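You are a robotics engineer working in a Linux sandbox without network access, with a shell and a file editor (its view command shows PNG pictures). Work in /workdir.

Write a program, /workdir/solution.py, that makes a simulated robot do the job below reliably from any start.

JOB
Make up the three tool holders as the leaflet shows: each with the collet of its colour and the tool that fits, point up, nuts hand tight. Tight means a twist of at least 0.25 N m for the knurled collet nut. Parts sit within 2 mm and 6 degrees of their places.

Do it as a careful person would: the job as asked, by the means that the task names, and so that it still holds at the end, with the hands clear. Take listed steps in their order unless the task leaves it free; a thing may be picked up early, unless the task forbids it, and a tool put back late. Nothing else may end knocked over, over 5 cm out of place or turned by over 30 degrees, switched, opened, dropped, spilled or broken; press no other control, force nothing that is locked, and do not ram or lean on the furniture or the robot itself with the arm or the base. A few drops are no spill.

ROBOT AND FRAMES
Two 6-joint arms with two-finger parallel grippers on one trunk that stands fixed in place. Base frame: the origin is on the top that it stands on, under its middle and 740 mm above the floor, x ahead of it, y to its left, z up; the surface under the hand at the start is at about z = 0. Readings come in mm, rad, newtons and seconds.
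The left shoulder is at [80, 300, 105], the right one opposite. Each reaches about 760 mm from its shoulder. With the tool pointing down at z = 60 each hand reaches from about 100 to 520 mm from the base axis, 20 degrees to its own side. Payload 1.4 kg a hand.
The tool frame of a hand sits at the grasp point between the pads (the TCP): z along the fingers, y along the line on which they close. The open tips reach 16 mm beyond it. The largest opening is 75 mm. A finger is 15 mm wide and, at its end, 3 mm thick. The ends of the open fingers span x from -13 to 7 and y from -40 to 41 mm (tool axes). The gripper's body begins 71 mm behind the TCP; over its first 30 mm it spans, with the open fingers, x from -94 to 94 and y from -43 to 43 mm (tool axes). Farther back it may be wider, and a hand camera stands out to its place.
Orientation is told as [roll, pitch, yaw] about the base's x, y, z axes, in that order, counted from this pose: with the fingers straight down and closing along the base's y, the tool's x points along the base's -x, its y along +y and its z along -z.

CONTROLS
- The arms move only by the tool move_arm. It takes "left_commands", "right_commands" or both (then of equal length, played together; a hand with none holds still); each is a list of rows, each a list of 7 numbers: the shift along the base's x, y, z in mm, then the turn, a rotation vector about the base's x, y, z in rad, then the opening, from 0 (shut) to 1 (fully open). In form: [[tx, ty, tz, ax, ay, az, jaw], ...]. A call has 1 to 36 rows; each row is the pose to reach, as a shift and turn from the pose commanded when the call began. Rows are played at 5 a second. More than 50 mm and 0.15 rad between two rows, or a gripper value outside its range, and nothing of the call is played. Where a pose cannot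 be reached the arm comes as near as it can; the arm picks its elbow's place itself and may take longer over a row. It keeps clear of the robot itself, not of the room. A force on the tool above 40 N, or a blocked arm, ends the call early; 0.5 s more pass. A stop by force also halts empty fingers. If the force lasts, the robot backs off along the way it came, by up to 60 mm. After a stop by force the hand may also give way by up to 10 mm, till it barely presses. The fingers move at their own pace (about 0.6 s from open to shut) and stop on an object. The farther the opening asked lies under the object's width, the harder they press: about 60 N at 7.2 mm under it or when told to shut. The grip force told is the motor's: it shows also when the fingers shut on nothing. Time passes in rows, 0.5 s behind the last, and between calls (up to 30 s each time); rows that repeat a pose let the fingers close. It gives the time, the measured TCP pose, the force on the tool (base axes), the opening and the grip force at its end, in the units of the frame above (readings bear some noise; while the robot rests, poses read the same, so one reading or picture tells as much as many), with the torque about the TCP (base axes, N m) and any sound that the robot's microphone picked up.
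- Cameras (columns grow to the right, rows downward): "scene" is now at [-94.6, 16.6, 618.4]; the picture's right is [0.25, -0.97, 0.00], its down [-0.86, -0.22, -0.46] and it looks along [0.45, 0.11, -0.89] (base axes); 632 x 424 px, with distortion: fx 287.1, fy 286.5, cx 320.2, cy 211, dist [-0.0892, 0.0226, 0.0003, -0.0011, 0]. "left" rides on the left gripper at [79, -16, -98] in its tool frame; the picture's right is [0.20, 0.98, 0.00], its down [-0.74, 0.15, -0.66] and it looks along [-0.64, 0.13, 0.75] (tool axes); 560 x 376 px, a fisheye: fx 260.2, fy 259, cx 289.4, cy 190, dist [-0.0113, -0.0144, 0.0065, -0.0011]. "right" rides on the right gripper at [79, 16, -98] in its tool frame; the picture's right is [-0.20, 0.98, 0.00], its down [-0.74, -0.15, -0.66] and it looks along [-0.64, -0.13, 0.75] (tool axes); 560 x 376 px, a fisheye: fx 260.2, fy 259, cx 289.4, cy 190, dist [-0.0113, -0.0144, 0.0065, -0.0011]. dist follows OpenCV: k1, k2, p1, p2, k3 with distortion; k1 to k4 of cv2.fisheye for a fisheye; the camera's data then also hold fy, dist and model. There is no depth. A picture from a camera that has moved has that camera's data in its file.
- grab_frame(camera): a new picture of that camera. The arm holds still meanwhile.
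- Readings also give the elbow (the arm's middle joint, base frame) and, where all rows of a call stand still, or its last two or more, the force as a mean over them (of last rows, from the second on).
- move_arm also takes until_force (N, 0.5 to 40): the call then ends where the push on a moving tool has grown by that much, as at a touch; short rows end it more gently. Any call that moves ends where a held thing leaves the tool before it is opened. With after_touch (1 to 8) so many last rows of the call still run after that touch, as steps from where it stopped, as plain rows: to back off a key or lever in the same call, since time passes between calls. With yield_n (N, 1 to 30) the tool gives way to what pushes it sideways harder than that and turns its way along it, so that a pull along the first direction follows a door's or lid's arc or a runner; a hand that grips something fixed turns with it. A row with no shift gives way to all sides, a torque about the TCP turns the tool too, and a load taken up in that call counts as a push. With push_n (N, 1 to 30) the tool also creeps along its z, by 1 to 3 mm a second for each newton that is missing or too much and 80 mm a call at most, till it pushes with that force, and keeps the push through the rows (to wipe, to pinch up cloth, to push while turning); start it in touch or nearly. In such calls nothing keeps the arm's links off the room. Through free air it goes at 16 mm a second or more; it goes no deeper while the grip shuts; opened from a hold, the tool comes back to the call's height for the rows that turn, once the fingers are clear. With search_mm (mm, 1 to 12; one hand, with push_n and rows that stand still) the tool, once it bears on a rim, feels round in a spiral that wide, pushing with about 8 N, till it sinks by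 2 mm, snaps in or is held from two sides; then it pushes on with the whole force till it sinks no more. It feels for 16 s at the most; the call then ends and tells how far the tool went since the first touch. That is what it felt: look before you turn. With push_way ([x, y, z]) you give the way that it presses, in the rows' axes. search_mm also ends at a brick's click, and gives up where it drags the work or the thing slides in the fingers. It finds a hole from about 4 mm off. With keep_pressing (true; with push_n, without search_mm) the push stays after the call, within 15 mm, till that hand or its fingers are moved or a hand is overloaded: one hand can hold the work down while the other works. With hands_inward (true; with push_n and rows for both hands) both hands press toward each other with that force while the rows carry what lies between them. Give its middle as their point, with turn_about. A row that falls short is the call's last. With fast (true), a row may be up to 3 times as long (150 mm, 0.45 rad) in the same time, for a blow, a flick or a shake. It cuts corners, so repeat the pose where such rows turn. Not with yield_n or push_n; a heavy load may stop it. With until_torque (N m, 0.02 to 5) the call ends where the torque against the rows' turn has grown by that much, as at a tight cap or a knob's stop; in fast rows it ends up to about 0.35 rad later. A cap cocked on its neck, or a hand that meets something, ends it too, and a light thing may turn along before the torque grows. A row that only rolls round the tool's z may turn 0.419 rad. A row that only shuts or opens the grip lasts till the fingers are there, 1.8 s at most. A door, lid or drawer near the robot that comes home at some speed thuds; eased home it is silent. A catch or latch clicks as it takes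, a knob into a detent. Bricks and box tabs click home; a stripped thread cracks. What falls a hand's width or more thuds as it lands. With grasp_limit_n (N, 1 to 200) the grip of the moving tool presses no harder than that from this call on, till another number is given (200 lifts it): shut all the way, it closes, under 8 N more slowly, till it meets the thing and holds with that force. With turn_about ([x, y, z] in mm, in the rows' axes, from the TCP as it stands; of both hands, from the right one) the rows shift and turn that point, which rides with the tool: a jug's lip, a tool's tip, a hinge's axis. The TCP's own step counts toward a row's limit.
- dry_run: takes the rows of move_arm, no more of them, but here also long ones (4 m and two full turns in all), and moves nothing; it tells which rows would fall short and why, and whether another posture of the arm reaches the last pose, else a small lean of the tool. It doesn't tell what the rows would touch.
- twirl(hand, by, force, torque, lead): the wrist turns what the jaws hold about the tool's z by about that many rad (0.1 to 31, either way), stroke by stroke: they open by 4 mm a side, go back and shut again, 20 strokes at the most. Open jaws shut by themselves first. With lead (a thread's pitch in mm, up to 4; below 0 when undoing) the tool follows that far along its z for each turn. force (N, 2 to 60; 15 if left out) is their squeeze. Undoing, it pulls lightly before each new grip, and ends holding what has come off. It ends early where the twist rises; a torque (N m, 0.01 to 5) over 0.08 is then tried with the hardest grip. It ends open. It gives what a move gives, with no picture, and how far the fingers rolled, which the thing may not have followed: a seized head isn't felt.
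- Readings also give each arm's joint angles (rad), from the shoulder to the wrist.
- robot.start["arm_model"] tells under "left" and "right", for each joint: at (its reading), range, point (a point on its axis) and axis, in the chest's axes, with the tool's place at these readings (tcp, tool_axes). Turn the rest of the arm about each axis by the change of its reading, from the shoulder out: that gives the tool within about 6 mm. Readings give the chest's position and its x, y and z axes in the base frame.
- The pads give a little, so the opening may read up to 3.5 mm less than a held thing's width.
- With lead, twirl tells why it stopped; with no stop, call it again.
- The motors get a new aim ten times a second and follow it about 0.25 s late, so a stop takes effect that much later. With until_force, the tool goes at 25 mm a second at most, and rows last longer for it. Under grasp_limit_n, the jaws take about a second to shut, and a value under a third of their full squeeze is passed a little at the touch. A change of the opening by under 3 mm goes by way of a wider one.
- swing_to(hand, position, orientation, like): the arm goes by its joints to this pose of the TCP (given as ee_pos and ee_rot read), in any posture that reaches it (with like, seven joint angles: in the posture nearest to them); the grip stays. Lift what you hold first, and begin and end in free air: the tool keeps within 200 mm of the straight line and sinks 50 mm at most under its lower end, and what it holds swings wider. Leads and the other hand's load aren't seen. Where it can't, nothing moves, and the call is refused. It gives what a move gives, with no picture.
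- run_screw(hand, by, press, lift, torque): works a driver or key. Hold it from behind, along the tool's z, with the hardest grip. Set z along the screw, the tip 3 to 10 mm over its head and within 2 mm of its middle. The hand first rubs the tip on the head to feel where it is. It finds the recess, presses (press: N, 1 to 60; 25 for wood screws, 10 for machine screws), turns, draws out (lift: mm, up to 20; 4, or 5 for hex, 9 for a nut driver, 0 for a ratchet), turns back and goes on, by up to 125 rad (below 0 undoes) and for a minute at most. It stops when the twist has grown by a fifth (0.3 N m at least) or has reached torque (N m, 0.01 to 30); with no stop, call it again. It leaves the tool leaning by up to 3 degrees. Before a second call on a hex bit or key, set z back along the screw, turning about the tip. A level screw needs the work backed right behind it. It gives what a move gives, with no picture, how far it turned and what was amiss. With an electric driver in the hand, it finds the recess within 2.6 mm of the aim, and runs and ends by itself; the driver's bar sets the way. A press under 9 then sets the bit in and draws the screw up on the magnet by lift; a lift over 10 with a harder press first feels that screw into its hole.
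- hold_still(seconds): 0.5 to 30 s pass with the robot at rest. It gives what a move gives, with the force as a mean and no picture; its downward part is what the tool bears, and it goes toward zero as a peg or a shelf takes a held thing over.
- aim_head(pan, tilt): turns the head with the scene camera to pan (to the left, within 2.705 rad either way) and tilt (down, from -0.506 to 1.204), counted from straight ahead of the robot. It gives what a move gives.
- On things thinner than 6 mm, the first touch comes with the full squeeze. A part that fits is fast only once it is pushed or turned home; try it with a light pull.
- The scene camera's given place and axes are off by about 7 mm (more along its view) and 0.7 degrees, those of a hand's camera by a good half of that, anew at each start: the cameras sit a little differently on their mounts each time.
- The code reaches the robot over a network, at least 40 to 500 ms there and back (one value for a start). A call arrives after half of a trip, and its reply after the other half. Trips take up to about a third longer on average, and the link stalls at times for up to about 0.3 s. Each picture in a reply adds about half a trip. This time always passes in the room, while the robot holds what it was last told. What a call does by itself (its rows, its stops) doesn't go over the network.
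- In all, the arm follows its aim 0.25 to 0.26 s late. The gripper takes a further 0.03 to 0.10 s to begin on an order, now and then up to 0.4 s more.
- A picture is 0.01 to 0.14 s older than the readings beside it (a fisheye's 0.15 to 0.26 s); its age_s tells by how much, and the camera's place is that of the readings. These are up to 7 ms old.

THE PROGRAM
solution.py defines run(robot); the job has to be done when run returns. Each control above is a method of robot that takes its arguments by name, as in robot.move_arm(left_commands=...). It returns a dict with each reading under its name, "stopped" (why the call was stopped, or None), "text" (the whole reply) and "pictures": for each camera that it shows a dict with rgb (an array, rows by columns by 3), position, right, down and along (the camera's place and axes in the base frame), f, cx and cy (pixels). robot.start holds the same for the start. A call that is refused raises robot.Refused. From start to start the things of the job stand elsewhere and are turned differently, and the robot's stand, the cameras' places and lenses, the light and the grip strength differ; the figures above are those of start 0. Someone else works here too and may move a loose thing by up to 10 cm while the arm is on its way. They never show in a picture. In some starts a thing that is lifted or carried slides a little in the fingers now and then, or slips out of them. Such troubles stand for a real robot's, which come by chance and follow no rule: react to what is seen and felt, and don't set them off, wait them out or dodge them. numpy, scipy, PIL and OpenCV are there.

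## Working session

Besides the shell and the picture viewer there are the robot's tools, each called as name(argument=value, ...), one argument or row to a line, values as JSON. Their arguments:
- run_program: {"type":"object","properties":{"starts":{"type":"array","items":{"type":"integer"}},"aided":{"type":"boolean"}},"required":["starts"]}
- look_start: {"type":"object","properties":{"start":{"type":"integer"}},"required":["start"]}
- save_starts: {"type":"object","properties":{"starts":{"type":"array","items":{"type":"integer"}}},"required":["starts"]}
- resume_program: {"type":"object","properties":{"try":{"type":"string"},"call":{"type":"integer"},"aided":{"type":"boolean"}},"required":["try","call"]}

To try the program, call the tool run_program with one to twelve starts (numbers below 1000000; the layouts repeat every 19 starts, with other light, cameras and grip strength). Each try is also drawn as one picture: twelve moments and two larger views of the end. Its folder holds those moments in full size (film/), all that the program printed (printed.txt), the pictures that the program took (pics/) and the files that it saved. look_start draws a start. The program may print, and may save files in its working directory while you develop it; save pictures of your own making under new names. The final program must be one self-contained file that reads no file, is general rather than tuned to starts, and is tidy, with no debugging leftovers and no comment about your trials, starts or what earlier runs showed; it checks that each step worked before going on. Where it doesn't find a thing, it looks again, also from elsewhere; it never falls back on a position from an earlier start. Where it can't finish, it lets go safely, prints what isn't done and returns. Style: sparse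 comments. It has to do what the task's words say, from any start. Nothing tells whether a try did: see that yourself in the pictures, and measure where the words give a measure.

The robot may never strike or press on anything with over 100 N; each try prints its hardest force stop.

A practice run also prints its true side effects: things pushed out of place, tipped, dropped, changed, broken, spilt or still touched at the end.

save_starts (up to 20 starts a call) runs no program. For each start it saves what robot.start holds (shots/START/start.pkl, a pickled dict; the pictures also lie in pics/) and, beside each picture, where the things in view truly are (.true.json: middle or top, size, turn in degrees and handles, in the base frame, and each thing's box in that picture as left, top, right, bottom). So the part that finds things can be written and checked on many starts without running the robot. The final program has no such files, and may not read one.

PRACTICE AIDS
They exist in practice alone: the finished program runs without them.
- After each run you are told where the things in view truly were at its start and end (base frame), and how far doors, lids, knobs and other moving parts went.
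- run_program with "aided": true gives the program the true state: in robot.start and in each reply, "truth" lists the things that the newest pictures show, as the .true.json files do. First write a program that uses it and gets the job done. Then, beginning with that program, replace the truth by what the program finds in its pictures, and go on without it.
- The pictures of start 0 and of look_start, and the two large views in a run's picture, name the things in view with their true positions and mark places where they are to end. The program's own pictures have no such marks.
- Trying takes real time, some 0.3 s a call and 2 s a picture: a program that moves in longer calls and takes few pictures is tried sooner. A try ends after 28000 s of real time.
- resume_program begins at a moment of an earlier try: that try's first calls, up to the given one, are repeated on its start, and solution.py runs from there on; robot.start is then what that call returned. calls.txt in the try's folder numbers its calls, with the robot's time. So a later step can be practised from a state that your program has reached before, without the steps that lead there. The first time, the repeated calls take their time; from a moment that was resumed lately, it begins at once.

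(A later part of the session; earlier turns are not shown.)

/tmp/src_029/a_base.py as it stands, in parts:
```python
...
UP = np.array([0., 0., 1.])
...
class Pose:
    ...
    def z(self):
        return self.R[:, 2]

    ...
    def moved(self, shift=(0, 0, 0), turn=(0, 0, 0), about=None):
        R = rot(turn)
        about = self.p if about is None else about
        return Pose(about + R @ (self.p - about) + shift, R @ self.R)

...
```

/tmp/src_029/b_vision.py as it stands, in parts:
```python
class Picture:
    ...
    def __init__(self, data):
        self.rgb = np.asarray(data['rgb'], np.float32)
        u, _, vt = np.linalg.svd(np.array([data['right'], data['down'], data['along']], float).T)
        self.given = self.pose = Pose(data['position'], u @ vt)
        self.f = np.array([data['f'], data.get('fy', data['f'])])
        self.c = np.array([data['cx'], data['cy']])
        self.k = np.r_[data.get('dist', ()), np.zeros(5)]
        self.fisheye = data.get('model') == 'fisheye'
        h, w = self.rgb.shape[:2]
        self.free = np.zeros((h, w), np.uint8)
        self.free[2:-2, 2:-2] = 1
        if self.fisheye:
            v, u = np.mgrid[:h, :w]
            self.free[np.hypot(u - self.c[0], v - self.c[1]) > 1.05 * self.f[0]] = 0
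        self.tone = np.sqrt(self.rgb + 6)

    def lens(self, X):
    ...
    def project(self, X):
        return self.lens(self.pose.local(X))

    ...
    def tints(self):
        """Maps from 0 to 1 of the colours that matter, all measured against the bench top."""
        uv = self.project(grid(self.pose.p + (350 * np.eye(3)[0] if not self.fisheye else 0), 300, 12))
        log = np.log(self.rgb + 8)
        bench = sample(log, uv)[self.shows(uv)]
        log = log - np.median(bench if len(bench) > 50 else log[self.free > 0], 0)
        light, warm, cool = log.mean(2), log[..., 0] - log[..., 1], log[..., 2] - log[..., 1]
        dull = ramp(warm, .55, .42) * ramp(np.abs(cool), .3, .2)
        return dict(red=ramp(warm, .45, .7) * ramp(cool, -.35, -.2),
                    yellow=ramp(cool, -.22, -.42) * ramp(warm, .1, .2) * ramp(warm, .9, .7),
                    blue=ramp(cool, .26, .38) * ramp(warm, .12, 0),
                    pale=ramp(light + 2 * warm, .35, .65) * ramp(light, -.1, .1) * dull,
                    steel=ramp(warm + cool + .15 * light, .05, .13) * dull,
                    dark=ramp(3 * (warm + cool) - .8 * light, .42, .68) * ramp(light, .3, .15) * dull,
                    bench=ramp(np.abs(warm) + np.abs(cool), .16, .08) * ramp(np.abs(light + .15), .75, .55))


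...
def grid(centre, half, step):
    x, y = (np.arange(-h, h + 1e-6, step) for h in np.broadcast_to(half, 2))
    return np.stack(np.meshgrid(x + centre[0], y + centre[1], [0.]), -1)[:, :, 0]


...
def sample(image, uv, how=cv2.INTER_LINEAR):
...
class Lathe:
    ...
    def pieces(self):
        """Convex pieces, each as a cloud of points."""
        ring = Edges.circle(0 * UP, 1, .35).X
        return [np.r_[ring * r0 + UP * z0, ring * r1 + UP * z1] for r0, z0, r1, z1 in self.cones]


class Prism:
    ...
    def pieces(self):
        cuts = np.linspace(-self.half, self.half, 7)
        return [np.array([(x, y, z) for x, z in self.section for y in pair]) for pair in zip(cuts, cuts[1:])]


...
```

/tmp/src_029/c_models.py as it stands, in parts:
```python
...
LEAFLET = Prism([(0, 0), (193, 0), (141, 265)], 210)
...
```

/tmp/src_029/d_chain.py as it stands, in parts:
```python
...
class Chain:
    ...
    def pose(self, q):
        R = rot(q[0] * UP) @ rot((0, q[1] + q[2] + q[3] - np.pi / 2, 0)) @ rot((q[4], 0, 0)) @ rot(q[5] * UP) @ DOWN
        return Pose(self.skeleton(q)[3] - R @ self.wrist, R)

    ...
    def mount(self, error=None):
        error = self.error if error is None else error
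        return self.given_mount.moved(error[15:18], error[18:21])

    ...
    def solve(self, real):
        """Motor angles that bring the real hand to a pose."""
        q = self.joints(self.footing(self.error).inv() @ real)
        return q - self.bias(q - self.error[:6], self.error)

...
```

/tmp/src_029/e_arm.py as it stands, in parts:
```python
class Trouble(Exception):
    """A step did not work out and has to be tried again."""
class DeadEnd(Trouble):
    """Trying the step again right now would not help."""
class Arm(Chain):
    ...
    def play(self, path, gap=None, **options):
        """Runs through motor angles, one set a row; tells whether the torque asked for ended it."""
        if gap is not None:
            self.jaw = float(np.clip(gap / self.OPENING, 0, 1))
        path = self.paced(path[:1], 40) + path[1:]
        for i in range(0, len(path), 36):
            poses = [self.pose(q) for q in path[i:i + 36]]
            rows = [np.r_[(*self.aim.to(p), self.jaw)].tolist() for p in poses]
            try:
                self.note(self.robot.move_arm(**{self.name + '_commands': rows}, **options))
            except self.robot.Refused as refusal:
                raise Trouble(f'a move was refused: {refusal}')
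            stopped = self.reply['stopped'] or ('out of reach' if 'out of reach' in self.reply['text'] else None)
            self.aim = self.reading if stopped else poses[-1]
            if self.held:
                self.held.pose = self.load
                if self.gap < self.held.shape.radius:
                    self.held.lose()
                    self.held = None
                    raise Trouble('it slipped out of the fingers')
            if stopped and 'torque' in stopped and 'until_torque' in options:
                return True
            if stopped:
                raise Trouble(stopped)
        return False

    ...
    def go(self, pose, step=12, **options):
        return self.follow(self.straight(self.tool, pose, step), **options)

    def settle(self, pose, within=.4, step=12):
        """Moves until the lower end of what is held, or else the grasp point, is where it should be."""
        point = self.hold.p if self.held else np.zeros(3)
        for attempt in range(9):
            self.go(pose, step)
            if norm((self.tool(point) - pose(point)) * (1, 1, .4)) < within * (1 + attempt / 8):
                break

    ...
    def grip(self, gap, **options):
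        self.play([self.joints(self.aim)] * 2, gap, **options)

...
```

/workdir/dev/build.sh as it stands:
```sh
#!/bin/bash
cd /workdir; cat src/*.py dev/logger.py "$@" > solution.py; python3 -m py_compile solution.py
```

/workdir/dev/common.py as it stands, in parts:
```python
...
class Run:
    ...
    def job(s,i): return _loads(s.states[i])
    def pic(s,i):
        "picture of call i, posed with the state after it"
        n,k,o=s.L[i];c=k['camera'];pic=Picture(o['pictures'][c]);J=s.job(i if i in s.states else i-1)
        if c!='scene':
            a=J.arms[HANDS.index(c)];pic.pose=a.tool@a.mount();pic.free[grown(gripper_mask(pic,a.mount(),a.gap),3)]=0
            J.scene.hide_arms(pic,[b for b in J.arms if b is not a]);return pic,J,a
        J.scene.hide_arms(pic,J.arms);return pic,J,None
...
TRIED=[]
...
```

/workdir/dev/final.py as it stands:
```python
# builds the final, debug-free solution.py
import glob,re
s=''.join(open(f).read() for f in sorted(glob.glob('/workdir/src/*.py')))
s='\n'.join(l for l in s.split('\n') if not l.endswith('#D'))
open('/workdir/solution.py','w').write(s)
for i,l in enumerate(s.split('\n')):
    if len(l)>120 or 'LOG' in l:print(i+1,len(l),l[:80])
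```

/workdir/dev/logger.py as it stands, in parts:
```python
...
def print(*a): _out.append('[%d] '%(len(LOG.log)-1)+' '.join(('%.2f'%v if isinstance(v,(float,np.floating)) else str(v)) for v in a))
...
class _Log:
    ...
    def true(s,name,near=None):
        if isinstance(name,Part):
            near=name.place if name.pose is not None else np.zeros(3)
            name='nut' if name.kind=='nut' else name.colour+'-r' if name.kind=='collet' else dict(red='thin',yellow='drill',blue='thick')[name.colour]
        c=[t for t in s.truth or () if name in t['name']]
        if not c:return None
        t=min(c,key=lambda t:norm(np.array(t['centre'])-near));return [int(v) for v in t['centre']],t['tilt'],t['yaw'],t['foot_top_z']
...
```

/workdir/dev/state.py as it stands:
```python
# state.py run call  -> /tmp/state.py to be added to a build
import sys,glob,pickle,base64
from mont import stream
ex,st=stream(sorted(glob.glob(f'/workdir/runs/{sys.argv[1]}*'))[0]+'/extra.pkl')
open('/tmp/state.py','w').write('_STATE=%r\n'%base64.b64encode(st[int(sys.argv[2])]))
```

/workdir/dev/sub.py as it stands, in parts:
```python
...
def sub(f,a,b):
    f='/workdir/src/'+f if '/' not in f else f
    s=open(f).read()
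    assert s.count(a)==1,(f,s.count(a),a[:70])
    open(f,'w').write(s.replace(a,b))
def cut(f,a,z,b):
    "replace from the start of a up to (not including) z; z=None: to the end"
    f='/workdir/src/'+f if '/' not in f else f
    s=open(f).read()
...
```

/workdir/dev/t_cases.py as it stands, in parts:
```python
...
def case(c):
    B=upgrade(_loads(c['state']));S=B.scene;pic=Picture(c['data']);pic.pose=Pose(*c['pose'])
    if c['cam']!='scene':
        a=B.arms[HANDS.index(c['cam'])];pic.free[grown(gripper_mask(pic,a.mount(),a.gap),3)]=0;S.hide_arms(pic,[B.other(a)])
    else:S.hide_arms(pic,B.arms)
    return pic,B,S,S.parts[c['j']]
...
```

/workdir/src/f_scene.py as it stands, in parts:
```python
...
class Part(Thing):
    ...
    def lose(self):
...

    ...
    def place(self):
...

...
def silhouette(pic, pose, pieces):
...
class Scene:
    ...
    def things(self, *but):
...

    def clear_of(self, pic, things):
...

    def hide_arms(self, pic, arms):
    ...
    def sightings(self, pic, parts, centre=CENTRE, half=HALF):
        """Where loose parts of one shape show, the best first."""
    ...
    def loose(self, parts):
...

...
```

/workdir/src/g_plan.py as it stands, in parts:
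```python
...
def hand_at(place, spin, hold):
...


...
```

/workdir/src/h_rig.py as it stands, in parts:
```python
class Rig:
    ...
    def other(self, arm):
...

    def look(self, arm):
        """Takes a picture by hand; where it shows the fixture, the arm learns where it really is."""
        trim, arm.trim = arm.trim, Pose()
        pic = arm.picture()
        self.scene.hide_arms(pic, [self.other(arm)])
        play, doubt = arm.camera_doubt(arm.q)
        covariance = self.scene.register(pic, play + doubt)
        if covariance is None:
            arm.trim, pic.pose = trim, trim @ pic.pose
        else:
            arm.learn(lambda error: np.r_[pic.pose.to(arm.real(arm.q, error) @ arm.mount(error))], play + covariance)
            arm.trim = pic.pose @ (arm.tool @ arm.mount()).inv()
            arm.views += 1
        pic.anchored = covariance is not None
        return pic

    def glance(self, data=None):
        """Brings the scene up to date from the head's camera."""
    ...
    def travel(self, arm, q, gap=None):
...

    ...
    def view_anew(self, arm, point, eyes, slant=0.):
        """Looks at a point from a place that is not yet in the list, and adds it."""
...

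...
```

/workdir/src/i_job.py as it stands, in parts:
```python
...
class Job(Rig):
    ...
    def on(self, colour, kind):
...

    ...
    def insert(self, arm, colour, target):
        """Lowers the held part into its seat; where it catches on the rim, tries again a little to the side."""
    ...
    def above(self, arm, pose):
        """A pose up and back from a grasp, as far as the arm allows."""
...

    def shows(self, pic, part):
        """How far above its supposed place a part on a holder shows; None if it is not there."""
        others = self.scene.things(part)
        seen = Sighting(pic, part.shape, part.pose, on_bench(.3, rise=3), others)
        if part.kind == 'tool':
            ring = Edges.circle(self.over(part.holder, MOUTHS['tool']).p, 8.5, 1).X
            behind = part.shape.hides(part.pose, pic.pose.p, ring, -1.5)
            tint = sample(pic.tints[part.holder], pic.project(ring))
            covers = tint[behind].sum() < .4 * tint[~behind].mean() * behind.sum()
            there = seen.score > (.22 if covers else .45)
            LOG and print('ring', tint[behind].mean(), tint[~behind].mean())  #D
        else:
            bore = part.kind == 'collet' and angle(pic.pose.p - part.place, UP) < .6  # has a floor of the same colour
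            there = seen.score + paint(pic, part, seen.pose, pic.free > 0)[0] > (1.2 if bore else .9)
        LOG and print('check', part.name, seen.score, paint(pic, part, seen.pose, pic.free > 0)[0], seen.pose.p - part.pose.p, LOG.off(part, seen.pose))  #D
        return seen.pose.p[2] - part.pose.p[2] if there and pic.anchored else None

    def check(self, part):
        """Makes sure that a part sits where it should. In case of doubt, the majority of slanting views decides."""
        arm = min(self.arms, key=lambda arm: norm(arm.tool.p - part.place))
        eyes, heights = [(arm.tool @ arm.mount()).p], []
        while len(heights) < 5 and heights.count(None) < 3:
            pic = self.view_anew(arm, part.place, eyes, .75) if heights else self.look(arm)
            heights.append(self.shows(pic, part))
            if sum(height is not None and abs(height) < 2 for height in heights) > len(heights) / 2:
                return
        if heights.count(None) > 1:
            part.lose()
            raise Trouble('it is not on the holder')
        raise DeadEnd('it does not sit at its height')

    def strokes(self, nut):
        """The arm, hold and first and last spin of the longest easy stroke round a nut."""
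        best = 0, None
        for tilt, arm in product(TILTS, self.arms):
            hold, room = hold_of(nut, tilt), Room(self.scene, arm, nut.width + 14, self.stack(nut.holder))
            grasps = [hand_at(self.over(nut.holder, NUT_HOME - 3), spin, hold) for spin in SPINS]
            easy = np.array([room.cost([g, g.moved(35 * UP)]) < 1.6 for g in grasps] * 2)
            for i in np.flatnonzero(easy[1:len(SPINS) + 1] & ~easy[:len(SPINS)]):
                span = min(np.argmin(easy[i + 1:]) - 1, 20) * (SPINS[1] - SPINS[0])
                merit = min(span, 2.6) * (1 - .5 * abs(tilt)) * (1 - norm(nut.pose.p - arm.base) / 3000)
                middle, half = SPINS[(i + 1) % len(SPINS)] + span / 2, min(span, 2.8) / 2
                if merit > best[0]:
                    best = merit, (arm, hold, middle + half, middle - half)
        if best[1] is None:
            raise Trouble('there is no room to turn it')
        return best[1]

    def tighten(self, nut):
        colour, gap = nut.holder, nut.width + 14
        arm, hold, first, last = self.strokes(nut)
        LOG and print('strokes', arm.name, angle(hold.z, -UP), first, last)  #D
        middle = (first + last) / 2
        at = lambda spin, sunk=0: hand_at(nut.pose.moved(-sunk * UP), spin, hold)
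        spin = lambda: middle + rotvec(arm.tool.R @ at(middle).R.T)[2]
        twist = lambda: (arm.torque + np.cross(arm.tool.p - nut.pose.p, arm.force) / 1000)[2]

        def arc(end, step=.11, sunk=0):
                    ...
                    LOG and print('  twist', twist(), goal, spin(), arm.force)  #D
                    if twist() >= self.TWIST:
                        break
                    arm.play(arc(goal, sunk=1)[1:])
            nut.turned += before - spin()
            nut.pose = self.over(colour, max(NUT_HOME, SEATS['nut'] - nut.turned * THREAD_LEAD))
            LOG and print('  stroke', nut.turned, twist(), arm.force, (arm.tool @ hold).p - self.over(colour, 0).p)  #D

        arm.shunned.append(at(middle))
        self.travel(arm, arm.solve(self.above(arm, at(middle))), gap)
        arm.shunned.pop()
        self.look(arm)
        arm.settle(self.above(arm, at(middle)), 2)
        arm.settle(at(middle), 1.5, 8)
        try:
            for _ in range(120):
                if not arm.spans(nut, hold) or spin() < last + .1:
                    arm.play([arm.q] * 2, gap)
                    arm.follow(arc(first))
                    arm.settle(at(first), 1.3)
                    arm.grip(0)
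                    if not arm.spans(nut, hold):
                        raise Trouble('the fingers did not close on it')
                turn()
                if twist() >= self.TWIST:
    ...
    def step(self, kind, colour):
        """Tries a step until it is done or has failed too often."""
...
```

View /workdir/v/m.png

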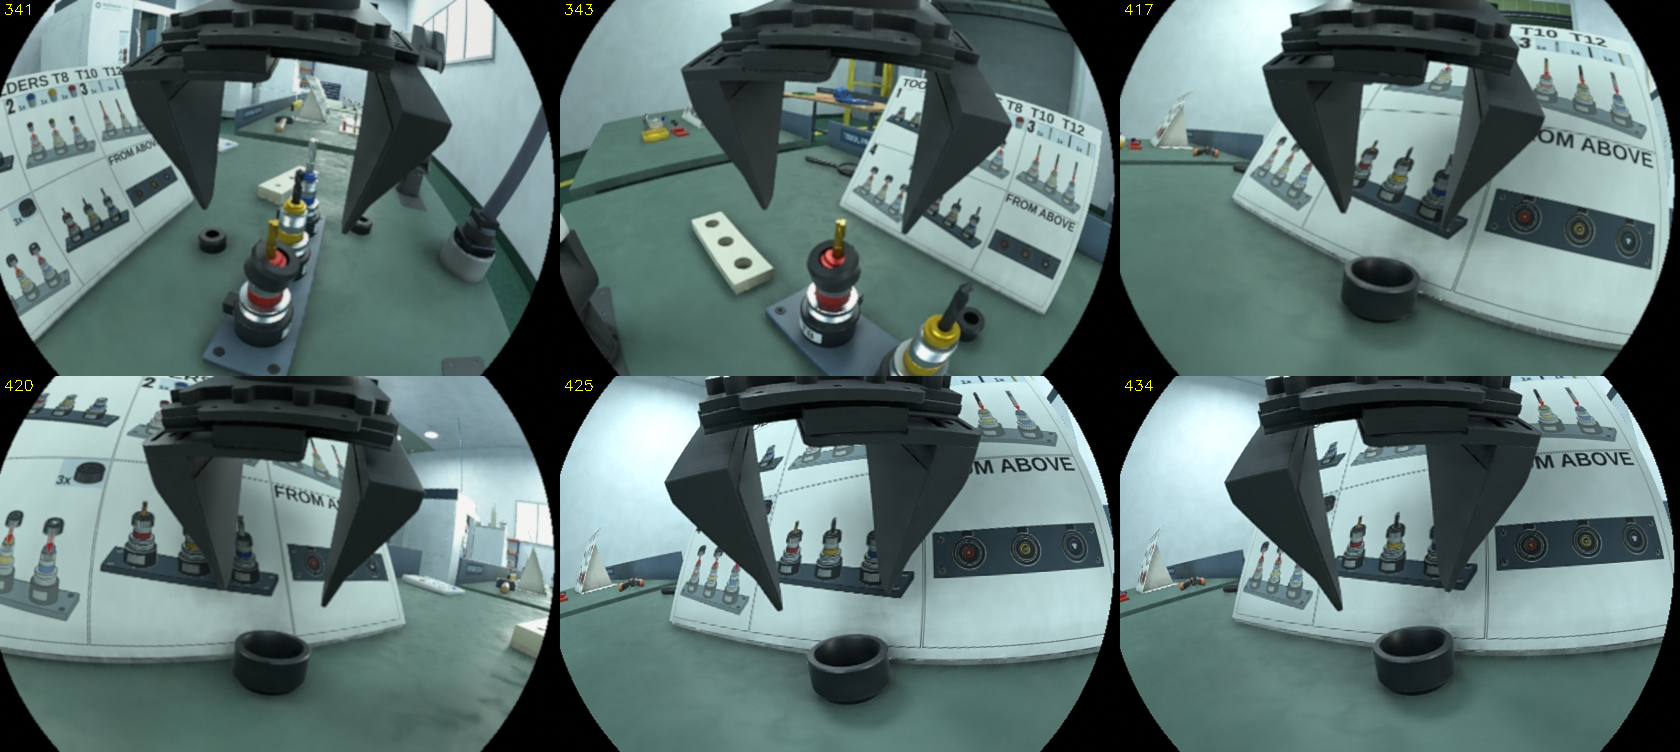

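```bash
cd /workdir; cat > /tmp/t.py <<'E'
exec(open('/workdir/dev/common.py').read())
R=Run('033_start152')
for i in (375,417,420,425,434,441,662,692):
    pic,J,a=R.pic(i);B=R.job(i-1);S=B.scene;ps=S.loose(S.nuts)
    if hasattr(pic,'bare'):pic.bare=S.clear_of(pic,S.things())
    uv=pic.project(grid(pic.pose.p,300,12));cl=sample(S.clear_of(pic,S.things()).astype(np.uint8),uv,cv2.INTER_NEAREST)>0
    TRIED.clear();F=S.sightings(pic,ps);print(i,pic.shows(uv).sum(),cl.sum(),[(f.place.round(),round(f.merit,2)) for f in F])
    for f in sorted(TRIED,key=lambda f:-f.merit)[:2]:print('  ',f.place.round(),f.pose.z.round(2),round(f.merit,2),f.why)
E
python3 /tmp/t.py; dev/p 033_start152 41 70 | grep -v "look\|glance" | cut -c1-260
```

```text
375 901 338 []
   [511. 165.  10.] [ 0.  0. -1.] 1.54 [  0.61   0.93   0.12  18.4  130.24]
   [511. 165.  10.] [ 0.  0. -1.] 1.53 [  0.61   0.92   0.11  18.78 129.31]
417 794 291 []
   [510. 164.  11.] [ 0.  0. -1.] 1.4 [  0.56   0.84   0.13  24.37 123.96]
   [510. 164.  12.] [ 0.  0. -1.] 1.4 [  0.56   0.84   0.13  24.63 124.33]
420 794 295 []
   [511. 164.  10.] [ 0. -0. -1.] 1.44 [  0.6    0.94   0.16  23.35 132.04]
   [510. 164.  11.] [ 0. -0. -1.] 1.44 [  0.6    0.94   0.16  23.64 132.03]
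425 797 280 []
   [511. 165.  13.] [ 0.  0. -1.] 1.25 [  0.6    0.85   0.1   24.26 139.65]
   [511. 165.  13.] [ 0.  0. -1.] 1.25 [  0.6    0.85   0.1   24.45 139.11]
434 795 274 []
   [513. 164.  13.] [ 0.  0. -1.] 1.12 [  0.58   0.84   0.05  22.91 135.68]
   [512. 164.  14.] [ 0.  0. -1.] 1.12 [  0.58   0.83   0.06  23.36 136.12]
441 775 343 []
   [510. 164.  13.] [ 0.  0. -1.] 1.05 [  0.62   0.83   0.53  24.9  138.54]
   [511. 164.  13.] [ 0.  0. -1.] 1.04 [  0.61   0.84   0.53  24.47 136.59]
662 906 337 []
   [511. 165.  10.] [ 0.  0. -1.] 1.54 [  0.61   0.93   0.08  22.63 130.48]
   [511. 165.  11.] [ 0.  0. -1.] 1.53 [  0.61   0.92   0.11  23.57 130.63]
692 802 315 [(array([511., 164.,  10.]), np.float64(1.38))]
   [511. 164.  10.] [ 0. -0. -1.] 1.38 [  0.63   0.95   0.38  23.07 135.1 ]
   [511. 164.  10.] [ 0. -0. -1.] 1.37 [  0.62   0.95   0.38  23.24 134.31]
[41] check collet red 0.36 0.00 [-0.03 -0.04 -5.58] err [128.  224.   77.4] true [182, -24, 11] tilt 82
[41] TROUBLE collet red it is not on the holder
[42] PLAN collet red 5.09 left 1.57 2.09 [194.2    5.43   9.2 ] [193.88  35.96   9.49]
[46]   > left hand out of reach, approached as far as the arm can: row 2 (row 2: the arm would meet the robot's body; short by 6.0 mm and 0.0 rad)
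[48] TROUBLE collet red out of reach
[49] PLAN collet red 4.31 right 1.57 -1.47 [192.71   5.25  11.03] [ 287.76 -140.      9.49]
[57] measure collet red 0.68 [ 0.21 -0.27  0.07] err [ 0.6 -0.8  0.8] true [182, -24, 11] tilt 82
[64] measure collet red 0.64 [ 0.43  1.54 -0.14] err [-0.  -0.2  0.6] true [183, -23, 11] tilt 82
[66] regard 0.75 [-0.1   0.07  0.  ]  err [ 0.9 -0.4  0.7] true [182, -23, 51] tilt 82
[67]   > stopped in row 15 (right hand): the held thing left the tool; the commanded pose is now the measured one
[67] TROUBLE collet red it slipped out of the fingers
[68] PLAN collet red 1.71 right 1.44 -3.14 [ 275.64 -129.9     9.56] [ 86.12 124.04   9.49]
[70] TROUBLE collet red it stands elsewhere
```

```bash
cd /workdir; ls -la /tmp/cases.pkl; (python3 dev/t_cases.py collet | tail -1; python3 dev/t_cases.py nut | tail -1 ) > /tmp/a0 & python3 dev/t_cases.py tool | tail -1 > /tmp/a1; wait; cat /tmp/a0 /tmp/a1; python3 - <<'E'
import sys;sys.path.insert(0,'dev')
from sub import *
sub('b_vision.py','''        self.tone = np.sqrt(self.rgb + 6)
''','''        self.tone, self.paper = np.sqrt(self.rgb + 6), np.zeros_like(self.free)
''')
sub('b_vision.py','''        bench = sample(log, uv)[self.shows(uv)]
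''','''        bench = sample(log, uv)[self.shows(uv) & (sample(self.paper, uv) == 0)]
''')
sub('h_rig.py','''        pic.anchored = covariance is not None
''','''        pic.anchored = covariance is not None
        if self.scene.leaflet.pose:
            pic.paper = silhouette(pic, self.scene.leaflet.pose, LEAFLET.pieces())
''')
sub('/workdir/dev/t_cases.py','''S.hide_arms(pic,[B.other(a)])
''','''S.hide_arms(pic,[B.other(a)]);pic.paper=silhouette(pic,S.leaflet.pose,LEAFLET.pieces())
''')
sub('/workdir/dev/common.py','''if b is not a]);return pic,J,a''','''if b is not a]);pic.paper=silhouette(pic,J.scene.leaflet.pose,LEAFLET.pieces());return pic,J,a''')
E
python3 /tmp/t.py | grep -v '^ '; (python3 dev/t_cases.py collet | tail -1; python3 dev/t_cases.py nut | tail -1 ) > /tmp/a0 & python3 dev/t_cases.py tool | tail -1 > /tmp/a1; wait; cat /tmp/a0 /tmp/a1
```

```text
-rw-r--r-- 1 agent agent 204689728 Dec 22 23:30 /tmp/cases.pkl
[[40, 14, 3], [63, 1, 0]] 0.4559377224977351
[[30, 6, 1], [34, 2, 0]] 1.6891876442791665
[[0, 0, 0], [49, 17, 6]] 0.3401382068792979
375 901 338 [(array([511., 165.,  10.]), np.float64(1.57))]
417 794 291 [(array([510., 164.,  11.]), np.float64(1.46))]
420 794 295 [(array([511., 164.,  10.]), np.float64(1.44))]
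425 797 280 [(array([511., 165.,  13.]), np.float64(1.35))]
434 795 274 [(array([512., 164.,  14.]), np.float64(1.23))]
441 775 343 []
662 906 337 [(array([511., 165.,  10.]), np.float64(1.56))]
692 802 315 [(array([511., 164.,  10.]), np.float64(1.37))]
[[40, 14, 3], [63, 1, 0]] 0.44419723305820435
[[30, 6, 1], [34, 2, 0]] 1.5906897505668744
[[0, 0, 0], [49, 17, 6]] 0.31771741310755414
```

```bash
cd /workdir; python3 dev/state.py 033_start152 347; cat > /tmp/x.py <<'E'
def resumed(job):
    nut=job.on('red','nut');arm,hold,first,last=job.strokes(nut);gap=nut.width+18
    at=lambda spin,up=0:hand_at(nut.pose.moved(up*UP),spin,hold)
    T=lambda s:(job.look(arm),print(s,LOG.true('nut',nut.pose.p),LOG.true('red-r',nut.pose.p),arm.gap,arm.force,arm.torque))
    middle=(first+last)/2
    job.travel(arm,arm.solve(job.above(arm,at(middle+.8))),gap);T('above')
    arm.settle(job.above(arm,at(middle+.8)),2)
    for spin in (middle+.8,middle-.8):
        arm.settle(at(spin,-2),1.5,8);T('at');arm.grip(0);T('gripped')
        arm.go(at(spin,7),3,free=False);T('raised');arm.grip(gap);T('open')
    arm.go(job.above(arm,arm.tool),8,free=False)
    job.check(nut);job.tighten(nut);job.check(nut)
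E
dev/build.sh /tmp/state.py /tmp/x.py
```

```text
(no output)
```

resume_program(
  try="033_start152",
  call=347,
  aided=true,
)

```text
start 152: the program ran to its end; ended at 819 s after 100 calls; force stops 0; side effects: none; picture: runs/034_start152/film.png
truly, at the start (base frame, mm): red-ringed collet middle [178.0, 63.0, 17.0], turned 145.0 degrees; thin end mill middle [344.0, -225.0, 37.0], turned -109.0 degrees; yellow-ringed collet middle [199.0, 171.0, 17.0], turned -92.0 degrees; spotting drill middle [380.0, -120.0, 41.0], turned -109.0 degrees; blue-ringed collet middle [209.0, 451.0, 17.0], turned 116.0 degrees; thick end mill middle [362.0, -172.0, 46.0], turned -109.0 degrees; knurled collet nut middle [186.0, 238.0, 11.0], turned -74.0 degrees; knurled collet nut middle [424.0, 83.0, 11.0], turned -154.0 degrees; knurled collet nut middle [205.0, -57.0, 11.0], turned -43.0 degrees; tool block middle [362.0, -172.0, 13.0], turned -109.0 degrees; collet block middle [285.0, 390.0, 9.0], turned -90.0 degrees; leaflet middle [618.0, 186.0, 133.0], turned -90.0 degrees; calculator middle [670.0, -380.0, 10.0], turned -102.0 degrees; magnifying glass middle [670.0, 560.0, 9.0], turned -70.0 degrees
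truly, at the end (base frame, mm): red-ringed collet middle [310.0, 200.0, 94.0], turned 13.0 degrees; thin end mill middle [310.0, 200.0, 110.0], turned -60.0 degrees; yellow-ringed collet middle [310.0, 101.0, 94.0], turned -90.0 degrees; spotting drill middle [310.0, 101.0, 114.0], turned -109.0 degrees; blue-ringed collet middle [310.0, 0.0, 94.0], turned -159.0 degrees; thick end mill middle [310.0, 0.0, 119.0], turned -85.0 degrees; knurled collet nut middle [310.0, 200.0, 100.0], turned -133.0 degrees; knurled collet nut middle [424.0, 83.0, 11.0], turned -154.0 degrees; knurled collet nut middle [205.0, -58.0, 11.0], turned -43.0 degrees; collet block middle [285.0, 390.0, 9.0], turned -90.0 degrees; leaflet middle [618.0, 186.0, 133.0], turned -90.0 degrees; valve body middle [70.0, -925.0, 10.0], turned -86.0 degrees; locating pin middle [203.0, -925.0, 23.0], turned -90.0 degrees; heel post middle [257.0, -925.0, 31.0], turned -90.0 degrees; locating pin middle [203.0, -985.0, 23.0], turned -90.0 degrees; pin stand middle [230.0, -985.0, 9.0], turned -90.0 degrees
```

```bash
cd /workdir; cat runs/034_start152/log.txt | cut -c1-190 | grep -v "glance\|look\|sank\|  twist" | head -40
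```

```text
[2] above ([307, 200, 102], 19, -118.0, [82.0, 122.0]) ([310, 200, 94], 0, 13.0, [77.0, 111.0]) 59.90 [-1.3  0.9 -0.3] [ 0.02 -0.01  0.01]
[7] at ([307, 200, 102], 19, -118.0, [82.0, 122.0]) ([310, 200, 94], 0, 13.0, [77.0, 111.0]) 59.90 [ 0.7 -1.2 -0.5] [ 0.    0.   -0.05]
[9] gripped ([307, 199, 102], 18, -115.0, [83.0, 122.0]) ([310, 200, 94], 0, 13.0, [77.0, 111.0]) 40.30 [-2.6 -0.6  0.1] [-0.04  0.02 -0.07]
[11] raised ([309, 199, 105], 8, -113.0, [90.0, 120.0]) ([310, 200, 94], 0, 13.0, [77.0, 111.0]) 40.30 [-1.5 -0.6 -2.3] [-0.03 -0.07 -0.08]
[13] open ([310, 200, 106], 0, -113.0, [95.0, 117.0]) ([310, 200, 94], 0, 13.0, [77.0, 111.0]) 60.20 [-1.7  0.1 -0.3] [ 0.05 -0.01 -0.01]
[15] at ([310, 200, 106], 0, -113.0, [95.0, 117.0]) ([310, 200, 94], 0, 13.0, [77.0, 111.0]) 60.20 [ 2.2 -0.2  0. ] [-0.04  0.03  0.  ]
[17] gripped ([310, 200, 106], 0, -113.0, [95.0, 117.0]) ([310, 200, 94], 0, 13.0, [77.0, 111.0]) 40.10 [1.9 0.3 1.3] [0.02 0.17 0.02]
[19] raised ([310, 200, 116], 1, -113.0, [104.0, 127.0]) ([310, 200, 94], 0, 13.0, [77.0, 111.0]) 40.10 [ 0.6 -1.9 -2.7] [ 0.04 -0.04  0.04]
[21] open ([310, 200, 106], 0, -113.0, [95.0, 117.0]) ([310, 200, 94], 0, 13.0, [77.0, 111.0]) 60.10 [-0.7 -0.4 -0.4] [ 0.03 -0.03  0.04]
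[23] check nut 0.55 0.73 [ 0.13 -0.09  0.03] err [ 0.1 -0.1  0. ] true [310, 200, 106] tilt 0
[23] strokes left 0.00 0.98 -1.82
[34]   stroke 2.79 0.04 [ 3.2 -0.3  3.4] [ 1.39 -0.44 93.83]
[39]   stroke 5.59 0.08 [ 5.4 -3.6  2.9] [ 1.41 -0.8  93.04]
[44]   stroke 8.41 0.05 [ 4.5 -0.2  2.5] [ 1.31 -1.11 92.61]
[50]   stroke 11.20 0.08 [ 4.3 -1.5  3.3] [ 1.33 -0.39 92.24]
[55]   stroke 14.00 0.05 [ 3.8 -0.8  2.1] [ 1.21 -0.63 91.41]
[60]   stroke 16.80 0.10 [ 4.3 -0.8  5.1] [ 1.17 -0.97 91.51]
[65]   stroke 19.60 0.10 [2.3 0.7 1. ] [ 1.18 -0.78 89.9 ]
[70]   stroke 22.40 0.09 [ 5.4 -3.   4.6] [ 1.14 -1.54 90.74]
[75]   stroke 24.32 0.09 [1.7 0.9 2.3] [ 0.94 -0.72 88.33]
[76]   stroke 24.62 0.06 [ 5.  -1.7  3.6] [ 0.94 -1.01 88.39]
[77]   stroke 24.91 0.08 [ 2.9 -0.1  0.5] [ 0.93 -0.72 88.48]
[78]   stroke 25.19 0.10 [1.7 0.6 0.9] [ 1.15 -0.63 88.14]
[83]   > stopped in row 4 (left hand): the torque grew by the amount asked; the commanded pose is now the measured one
[90]   stroke 25.38 0.20 [ 0.9 -0.1  0.7] [ 1.27 -0.86 87.97]
[96]   stroke 25.62 0.72 [ 0.6 -2.  -0.2] [ 1.13 -0.96 88.25]
[96] TIGHT 25.62 0.72
[96] The nut on the red holder is tightened to 0.72 N m.
[100] check nut 0.56 0.68 [ 0.22 -0.02 -0.49] err [ 0.2 -0.  -0.5] true [310, 200, 100] tilt 0
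[100] wall 284.63 rss 130 cpu 3.81 {'move_arm': (88, 264), 'grab_frame': (12, 18)}
```

```bash
cd /workdir; python3 - <<'E'
import sys;sys.path.insert(0,'dev')
from sub import *
sub('i_job.py','''        """How far above its supposed place a part on a holder shows; None if it is not there."""
''','''        """How far from its supposed height a part on a holder shows: infinite if askew, None if it is not there."""
''')
sub('i_job.py','''UP) < .6  # has a floor''','''UP) < .7  # has a floor''')
sub('i_job.py','''(1.2 if bore else .9)''','''(1.2 if bore else .78)''')
sub('i_job.py','''        return seen.pose.p[2] - part.pose.p[2] if there and pic.anchored else None
''','''        if there and pic.anchored:
            return np.inf if part.kind == 'nut' and seen.score < .4 else abs(seen.pose.p[2] - part.pose.p[2])
''')
cut('i_job.py','''        eyes, heights = [(arm.tool''','''    def strokes(self''','''        eyes, misses = [(arm.tool @ arm.mount()).p], []
        while len(misses) < 5 and misses.count(None) < 3:
            pic = self.view_anew(arm, part.place, eyes, .8) if misses else self.look(arm)
            misses.append(self.shows(pic, part))
            if sum(miss is not None and miss < 2 for miss in misses) > len(misses) / 2:
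                return
        if misses.count(None) == 3:
            part.lose()
            raise Trouble('it is not on the holder')
        if part.kind == 'nut' and not part.turned:
            self.straighten(part)
            raise Trouble('it sits askew')
        raise DeadEnd('it does not sit at its height')

''')
sub('i_job.py','''    def tighten(self, nut):
''','''    def approach(self, arm, grasp, gap):
        """Brings the open fingers down round a nut on its holder."""
        arm.shunned.append(grasp)
        self.travel(arm, arm.solve(self.above(arm, grasp)), gap)
        arm.shunned.pop()
        self.look(arm)
        arm.settle(self.above(arm, grasp), 2)
        arm.settle(grasp, 1.5, 8)

    def straighten(self, nut):
        """Raises a nut that hangs askew a little, so that it can settle on its thread."""
        arm, hold, first, last = self.strokes(nut)
        grasp, gap = hand_at(nut.pose.moved(-2 * UP), (first + last) / 2, hold), nut.width + 18
        self.approach(arm, grasp, gap)
        try:
            arm.grip(0)
            arm.go(grasp.moved(10 * UP), 3, free=False)
        finally:
            arm.grip(gap)
            arm.go(self.above(arm, arm.tool), 8, free=False)

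    def tighten(self, nut):
''')
cut('i_job.py','''        arm.shunned.append(at(middle))''','''        try:
            for _ in range(120)''','''        self.approach(arm, at(middle), gap)
''')
sub('e_arm.py','''            if stopped and 'torque' in stopped''','''            elif stopped and 'left the tool' in stopped:  # late news of a slip that is already known
                return self.play(path[i:], **options)
            if stopped and 'torque' in stopped''')
E
cat > /tmp/x.py <<'E'
def resumed(job):
    job.step('nut','red');print(job.finished)
E
dev/build.sh /tmp/state.py /tmp/x.py; dev/p 028_start214 99 104 | cut -c1-200; dev/p 024_start115 107 111 | cut -c1-200; grep -l "TROUBLE collet red stopped" runs/024*/log.txt
```

```text
[99] look 0.00 0 [0. 0. 0.] [0. 0. 0.]
[99] measure collet blue 0.64 [-0.32 -0.07 -0.05] 
[100] TROUBLE collet blue it slipped out of the fingers
[101] glance 0.78 342 [-3.  -0.6  1.8] [ 0.1 -0.2  0. ]
[102]   > stopped in row 1 (left hand): the held thing left the tool; the commanded pose is now the measured one
[102] TROUBLE collet blue stopped in row 1 (left hand): the held thing left the tool; the commanded pose is now the measured one
[103] glance 0.78 342 [-3.1 -0.6  1.9] [ 0.1 -0.2  0. ]
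[107] TROUBLE collet yellow it slipped out of the fingers
[108] glance 0.82 257 [-1.   1.4  8.4] [-0.1 -0.1 -0.1]
[108] PLAN collet yellow 3.35 left 1.99 0.00 [387.96  57.48   9.36] [173.88 104.04   9.5 ]
[109]   > stopped in row 1 (right hand): the held thing left the tool; the commanded pose is now the measured one
[109] TROUBLE collet yellow stopped in row 1 (right hand): the held thing left the tool; the commanded pose is now the measured one
[110] glance 0.81 257 [-1.1  1.4  8.3] [-0.1 -0.2 -0.1]
[110] PLAN collet yellow 4.01 right 1.44 -2.93 [387.91  57.43   9.49] [173.88 104.04   9.5 ]
```

resume_program(
  try="033_start152",
  call=347,
  aided=true,
)

```text
start 152: the program ran to its end; ended at 835 s after 110 calls; force stops 0; side effects: none; picture: runs/035_start152/film.png
truly, at the start (base frame, mm): red-ringed collet middle [178.0, 63.0, 17.0], turned 145.0 degrees; thin end mill middle [344.0, -225.0, 37.0], turned -109.0 degrees; yellow-ringed collet middle [199.0, 171.0, 17.0], turned -92.0 degrees; spotting drill middle [380.0, -120.0, 41.0], turned -109.0 degrees; blue-ringed collet middle [209.0, 451.0, 17.0], turned 116.0 degrees; thick end mill middle [362.0, -172.0, 46.0], turned -109.0 degrees; knurled collet nut middle [186.0, 238.0, 11.0], turned -74.0 degrees; knurled collet nut middle [424.0, 83.0, 11.0], turned -154.0 degrees; knurled collet nut middle [205.0, -57.0, 11.0], turned -43.0 degrees; tool block middle [362.0, -172.0, 13.0], turned -109.0 degrees; collet block middle [285.0, 390.0, 9.0], turned -90.0 degrees; leaflet middle [618.0, 186.0, 133.0], turned -90.0 degrees; calculator middle [670.0, -380.0, 10.0], turned -102.0 degrees; magnifying glass middle [670.0, 560.0, 9.0], turned -70.0 degrees
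truly, at the end (base frame, mm): red-ringed collet middle [310.0, 200.0, 94.0], turned 13.0 degrees; thin end mill middle [310.0, 200.0, 110.0], turned -60.0 degrees; yellow-ringed collet middle [310.0, 101.0, 94.0], turned -90.0 degrees; spotting drill middle [310.0, 101.0, 114.0], turned -109.0 degrees; blue-ringed collet middle [310.0, 0.0, 94.0], turned -159.0 degrees; thick end mill middle [310.0, 0.0, 119.0], turned -85.0 degrees; knurled collet nut middle [310.0, 200.0, 100.0], turned -154.0 degrees; knurled collet nut middle [424.0, 83.0, 11.0], turned -154.0 degrees; knurled collet nut middle [205.0, -58.0, 11.0], turned -43.0 degrees; collet block middle [285.0, 390.0, 9.0], turned -90.0 degrees; leaflet middle [618.0, 186.0, 133.0], turned -90.0 degrees; valve body middle [70.0, -925.0, 10.0], turned -86.0 degrees; locating pin middle [203.0, -925.0, 23.0], turned -90.0 degrees; heel post middle [257.0, -925.0, 31.0], turned -90.0 degrees; locating pin middle [203.0, -985.0, 23.0], turned -90.0 degrees; pin stand middle [230.0, -985.0, 9.0], turned -90.0 degrees
```

```bash
cd /workdir; cat runs/035_start152/log.txt | cut -c1-190 | grep -v "glance\|look\|sank\|  twist\|stroke" | head -40
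```

```text
[1] check nut 0.25 0.77 [-0.17  0.2  -0.84] err [2.8 0.2 3.2] true [307, 200, 102] tilt 19
[3] check nut 0.32 0.68 [-0.08 -0.06 -4.91] err [ 2.9 -0.1 -0.9] true [307, 200, 102] tilt 19
[5] check nut 0.26 0.67 [-0.09  0.07 -3.66] err [2.9 0.1 0.3] true [307, 200, 102] tilt 19
[7] check nut 0.16 0.72 [-0.14 -0.03 -3.57] err [ 2.9 -0.   0.4] true [307, 200, 102] tilt 19
[9] check nut 0.41 0.75 [-0.01 -0.06 -4.61] err [ 3.  -0.1 -0.6] true [307, 200, 102] tilt 19
[20] TROUBLE nut red it sits askew
[21] check nut 0.60 0.72 [ 0.19  0.05 -0.33] err [ 0.2  0.1 -0.3] true [310, 200, 106] tilt 0
[51]   > stopped in row 3 (left hand): the torque grew by the amount asked; the commanded pose is now the measured one
[90]   > stopped in row 6 (left hand): the torque grew by the amount asked; the commanded pose is now the measured one
[106] TIGHT 25.95 1.13
[106] The nut on the red holder is tightened to 1.13 N m.
[110] check nut 0.56 0.68 [ 0.24  0.01 -0.52] err [ 0.2  0.  -0.5] true [310, 200, 100] tilt 0
[110] {('tool', 'red'), ('tool', 'yellow'), ('collet', 'blue'), ('nut', 'red'), ('tool', 'blue'), ('collet', 'red'), ('collet', 'yellow')}
[110] wall 309.84 rss 149 cpu 4.79 {'grab_frame': (9, 18), 'move_arm': (101, 288)}
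```

```bash
cd /workdir; rm -rf /tmp/src_036; cp -r src /tmp/src_036; python3 dev/final.py; python3 dev/lint.py | grep -v self; python3 -m py_compile solution.py; wc -l solution.py; grep -n "LOG\|#D\|TRIED\|_tb\|truth\|open(" solution.py; grep -n "# " solution.py; diff /tmp/solution_030.py solution.py | grep '^>' | cut -c3-
```

```text
unused {}
2006 solution.py
437:# Heights of a part's lower end: where it meets the opening that takes it, and where it comes to rest.
441:SLIDE = 25  # how far a tool may slide in the fingers before it drops
454:# Sections of a finger in the tool frame: z, near x, far x, inner y, outer y.
700:            elif stopped and 'left the tool' in stopped:  # late news of a slip that is already known
1542:    # Offsets for one attempt after another: along the camera's view, where the doubt is greatest, and across it.
1691:            if part.place[2] < 9:  # so thin that the fingertips have to bear on the bench
1755:            arm.grip(part.width + 13)  # it may have dropped into place
1784:                elif arm.lower(aim, hover, entered, 3, 4 + attempt / 2):  # pressed on the rim, it would swing
1837:            bore = part.kind == 'collet' and angle(pic.pose.p - part.place, UP) < .7  # has a floor of the same colour
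1999:    except Exception as error:  # whatever it is, the hands still have to let go
        self.tone, self.paper = np.sqrt(self.rgb + 6), np.zeros_like(self.free)
        bench = sample(log, uv)[self.shows(uv) & (sample(self.paper, uv) == 0)]
            elif stopped and 'left the tool' in stopped:  # late news of a slip that is already known
                return self.play(path[i:], **options)
            core = seen.pose(10 * UP) + 3 * UP * (part.kind == 'tool')
            room = min(t.shape.distance(t.pose, [core])[0] for t in others)
    def ways_out(self, part):
        """From where to where the fingertips could push a part, and the room that it would have then."""
        middle, outline = part.pose(UP * part.shape.height / 2), part.pose(np.concatenate(part.shape.pieces()))
        for way, length in product(map(heading, SPINS), (32, 50, 75)):
            track = np.linspace(middle, middle + length * way, 12)
            room = np.min([t.shape.distance(t.pose, track) for t in self.things(part)], 0)
            if room.min() > min(room[0], part.shape.radius) - 2:
                start = middle + way * (((outline - middle) @ way).min() - 10)
                start[2] = max(middle[2] - 3, self.ground(start) + 3)
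                for aside in np.c_[[0, -5, 5]] * np.cross(way, UP):
                    yield start + aside, start + aside + (length + 6) * way, min(room[-1], 45) - norm(aside)

    def __init__(self, scene, arm, gap, skip=(), caution=.7):
        self.arm, self.gap, self.caution = arm, gap, caution
        r = r + np.clip(self.caution * (r - 6), 0, np.where(r < 20, 9, 5))
        gaps = (t.shape.distance(t.pose, np.linspace(point, eye, 50)) for t in compress(self.things, near))
        return any(gap[0] > 6 and gap.min() < min(grow, gap[0] / 2) for gap in gaps)
        if self.scene.leaflet.pose:
            pic.paper = silhouette(pic, self.scene.leaflet.pose, LEAFLET.pieces())
    def view_anew(self, arm, point, eyes, slant=0.):
                        + 2 * (angle(eye - point, UP) - slant) ** 2)
            elif part.kind != 'tool' and self.choose(part, seat)[0] == np.inf:
                self.shove(part)
    def shoves(self, part):
        """The cost, arm and poses of each push with shut fingers that would bring a part into the open."""
        rooms = [Room(self.scene, arm, 0, [part], 0) for arm in self.arms]
        for (start, end, free), spin, pitch in product(self.scene.ways_out(part), SPINS[::2], (.1, .5, .9)):
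            R = rot(spin * UP) @ rot((0, -pitch, 0)) @ DOWN
            poses = [Pose(tips - 16 * R[:, 2], R) for tips in (start + 40 * UP, *np.linspace(start, end, 4))]
            yield from ((room.cost(poses) - free / 10, room.arm, poses) for room in rooms)

    def shove(self, part):
        cost, arm, poses = min(self.shoves(part), key=lambda shove: shove[0], default=(np.inf, None, None))
        if cost < np.inf:
            self.travel(arm, arm.solve(poses[0]), 0)
            self.look(arm)
            arm.settle(poses[0], 1.5)
            arm.settle(poses[1], 1.5, 8)
            arm.shunned.append(poses[0])
            part.pose = part.pose.moved(poses[-1].p - poses[1].p)
            try:
                arm.go(poses[-1], 3, free=False)
            finally:
                part.lose()
                arm.go(arm.tool.moved(40 * UP), 8, free=False)

        """How far from its supposed height a part on a holder shows: infinite if askew, None if it is not there."""
            covers = tint[behind].sum() < .4 * tint[~behind].mean() * behind.sum()
            there = seen.score > (.22 if covers else .45)
            bore = part.kind == 'collet' and angle(pic.pose.p - part.place, UP) < .7  # has a floor of the same colour
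            there = seen.score + paint(pic, part, seen.pose, pic.free > 0)[0] > (1.2 if bore else .78)
        if there and pic.anchored:
            return np.inf if part.kind == 'nut' and seen.score < .4 else abs(seen.pose.p[2] - part.pose.p[2])
        """Makes sure that a part sits where it should. In case of doubt, the majority of slanting views decides."""
        eyes, misses = [(arm.tool @ arm.mount()).p], []
        while len(misses) < 5 and misses.count(None) < 3:
            pic = self.view_anew(arm, part.place, eyes, .8) if misses else self.look(arm)
            misses.append(self.shows(pic, part))
            if sum(miss is not None and miss < 2 for miss in misses) > len(misses) / 2:
        if misses.count(None) == 3:
        if part.kind == 'nut' and not part.turned:
            self.straighten(part)
            raise Trouble('it sits askew')
    def approach(self, arm, grasp, gap):
        """Brings the open fingers down round a nut on its holder."""
        arm.shunned.append(grasp)
        self.travel(arm, arm.solve(self.above(arm, grasp)), gap)
        arm.shunned.pop()
        self.look(arm)
        arm.settle(self.above(arm, grasp), 2)
        arm.settle(grasp, 1.5, 8)

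    def straighten(self, nut):
        """Raises a nut that hangs askew a little, so that it can settle on its thread."""
        arm, hold, first, last = self.strokes(nut)
        grasp, gap = hand_at(nut.pose.moved(-2 * UP), (first + last) / 2, hold), nut.width + 18
        self.approach(arm, grasp, gap)
        try:
            arm.grip(0)
            arm.go(grasp.moved(10 * UP), 3, free=False)
        finally:
            arm.grip(gap)
            arm.go(self.above(arm, arm.tool), 8, free=False)

        self.approach(arm, at(middle), gap)
```

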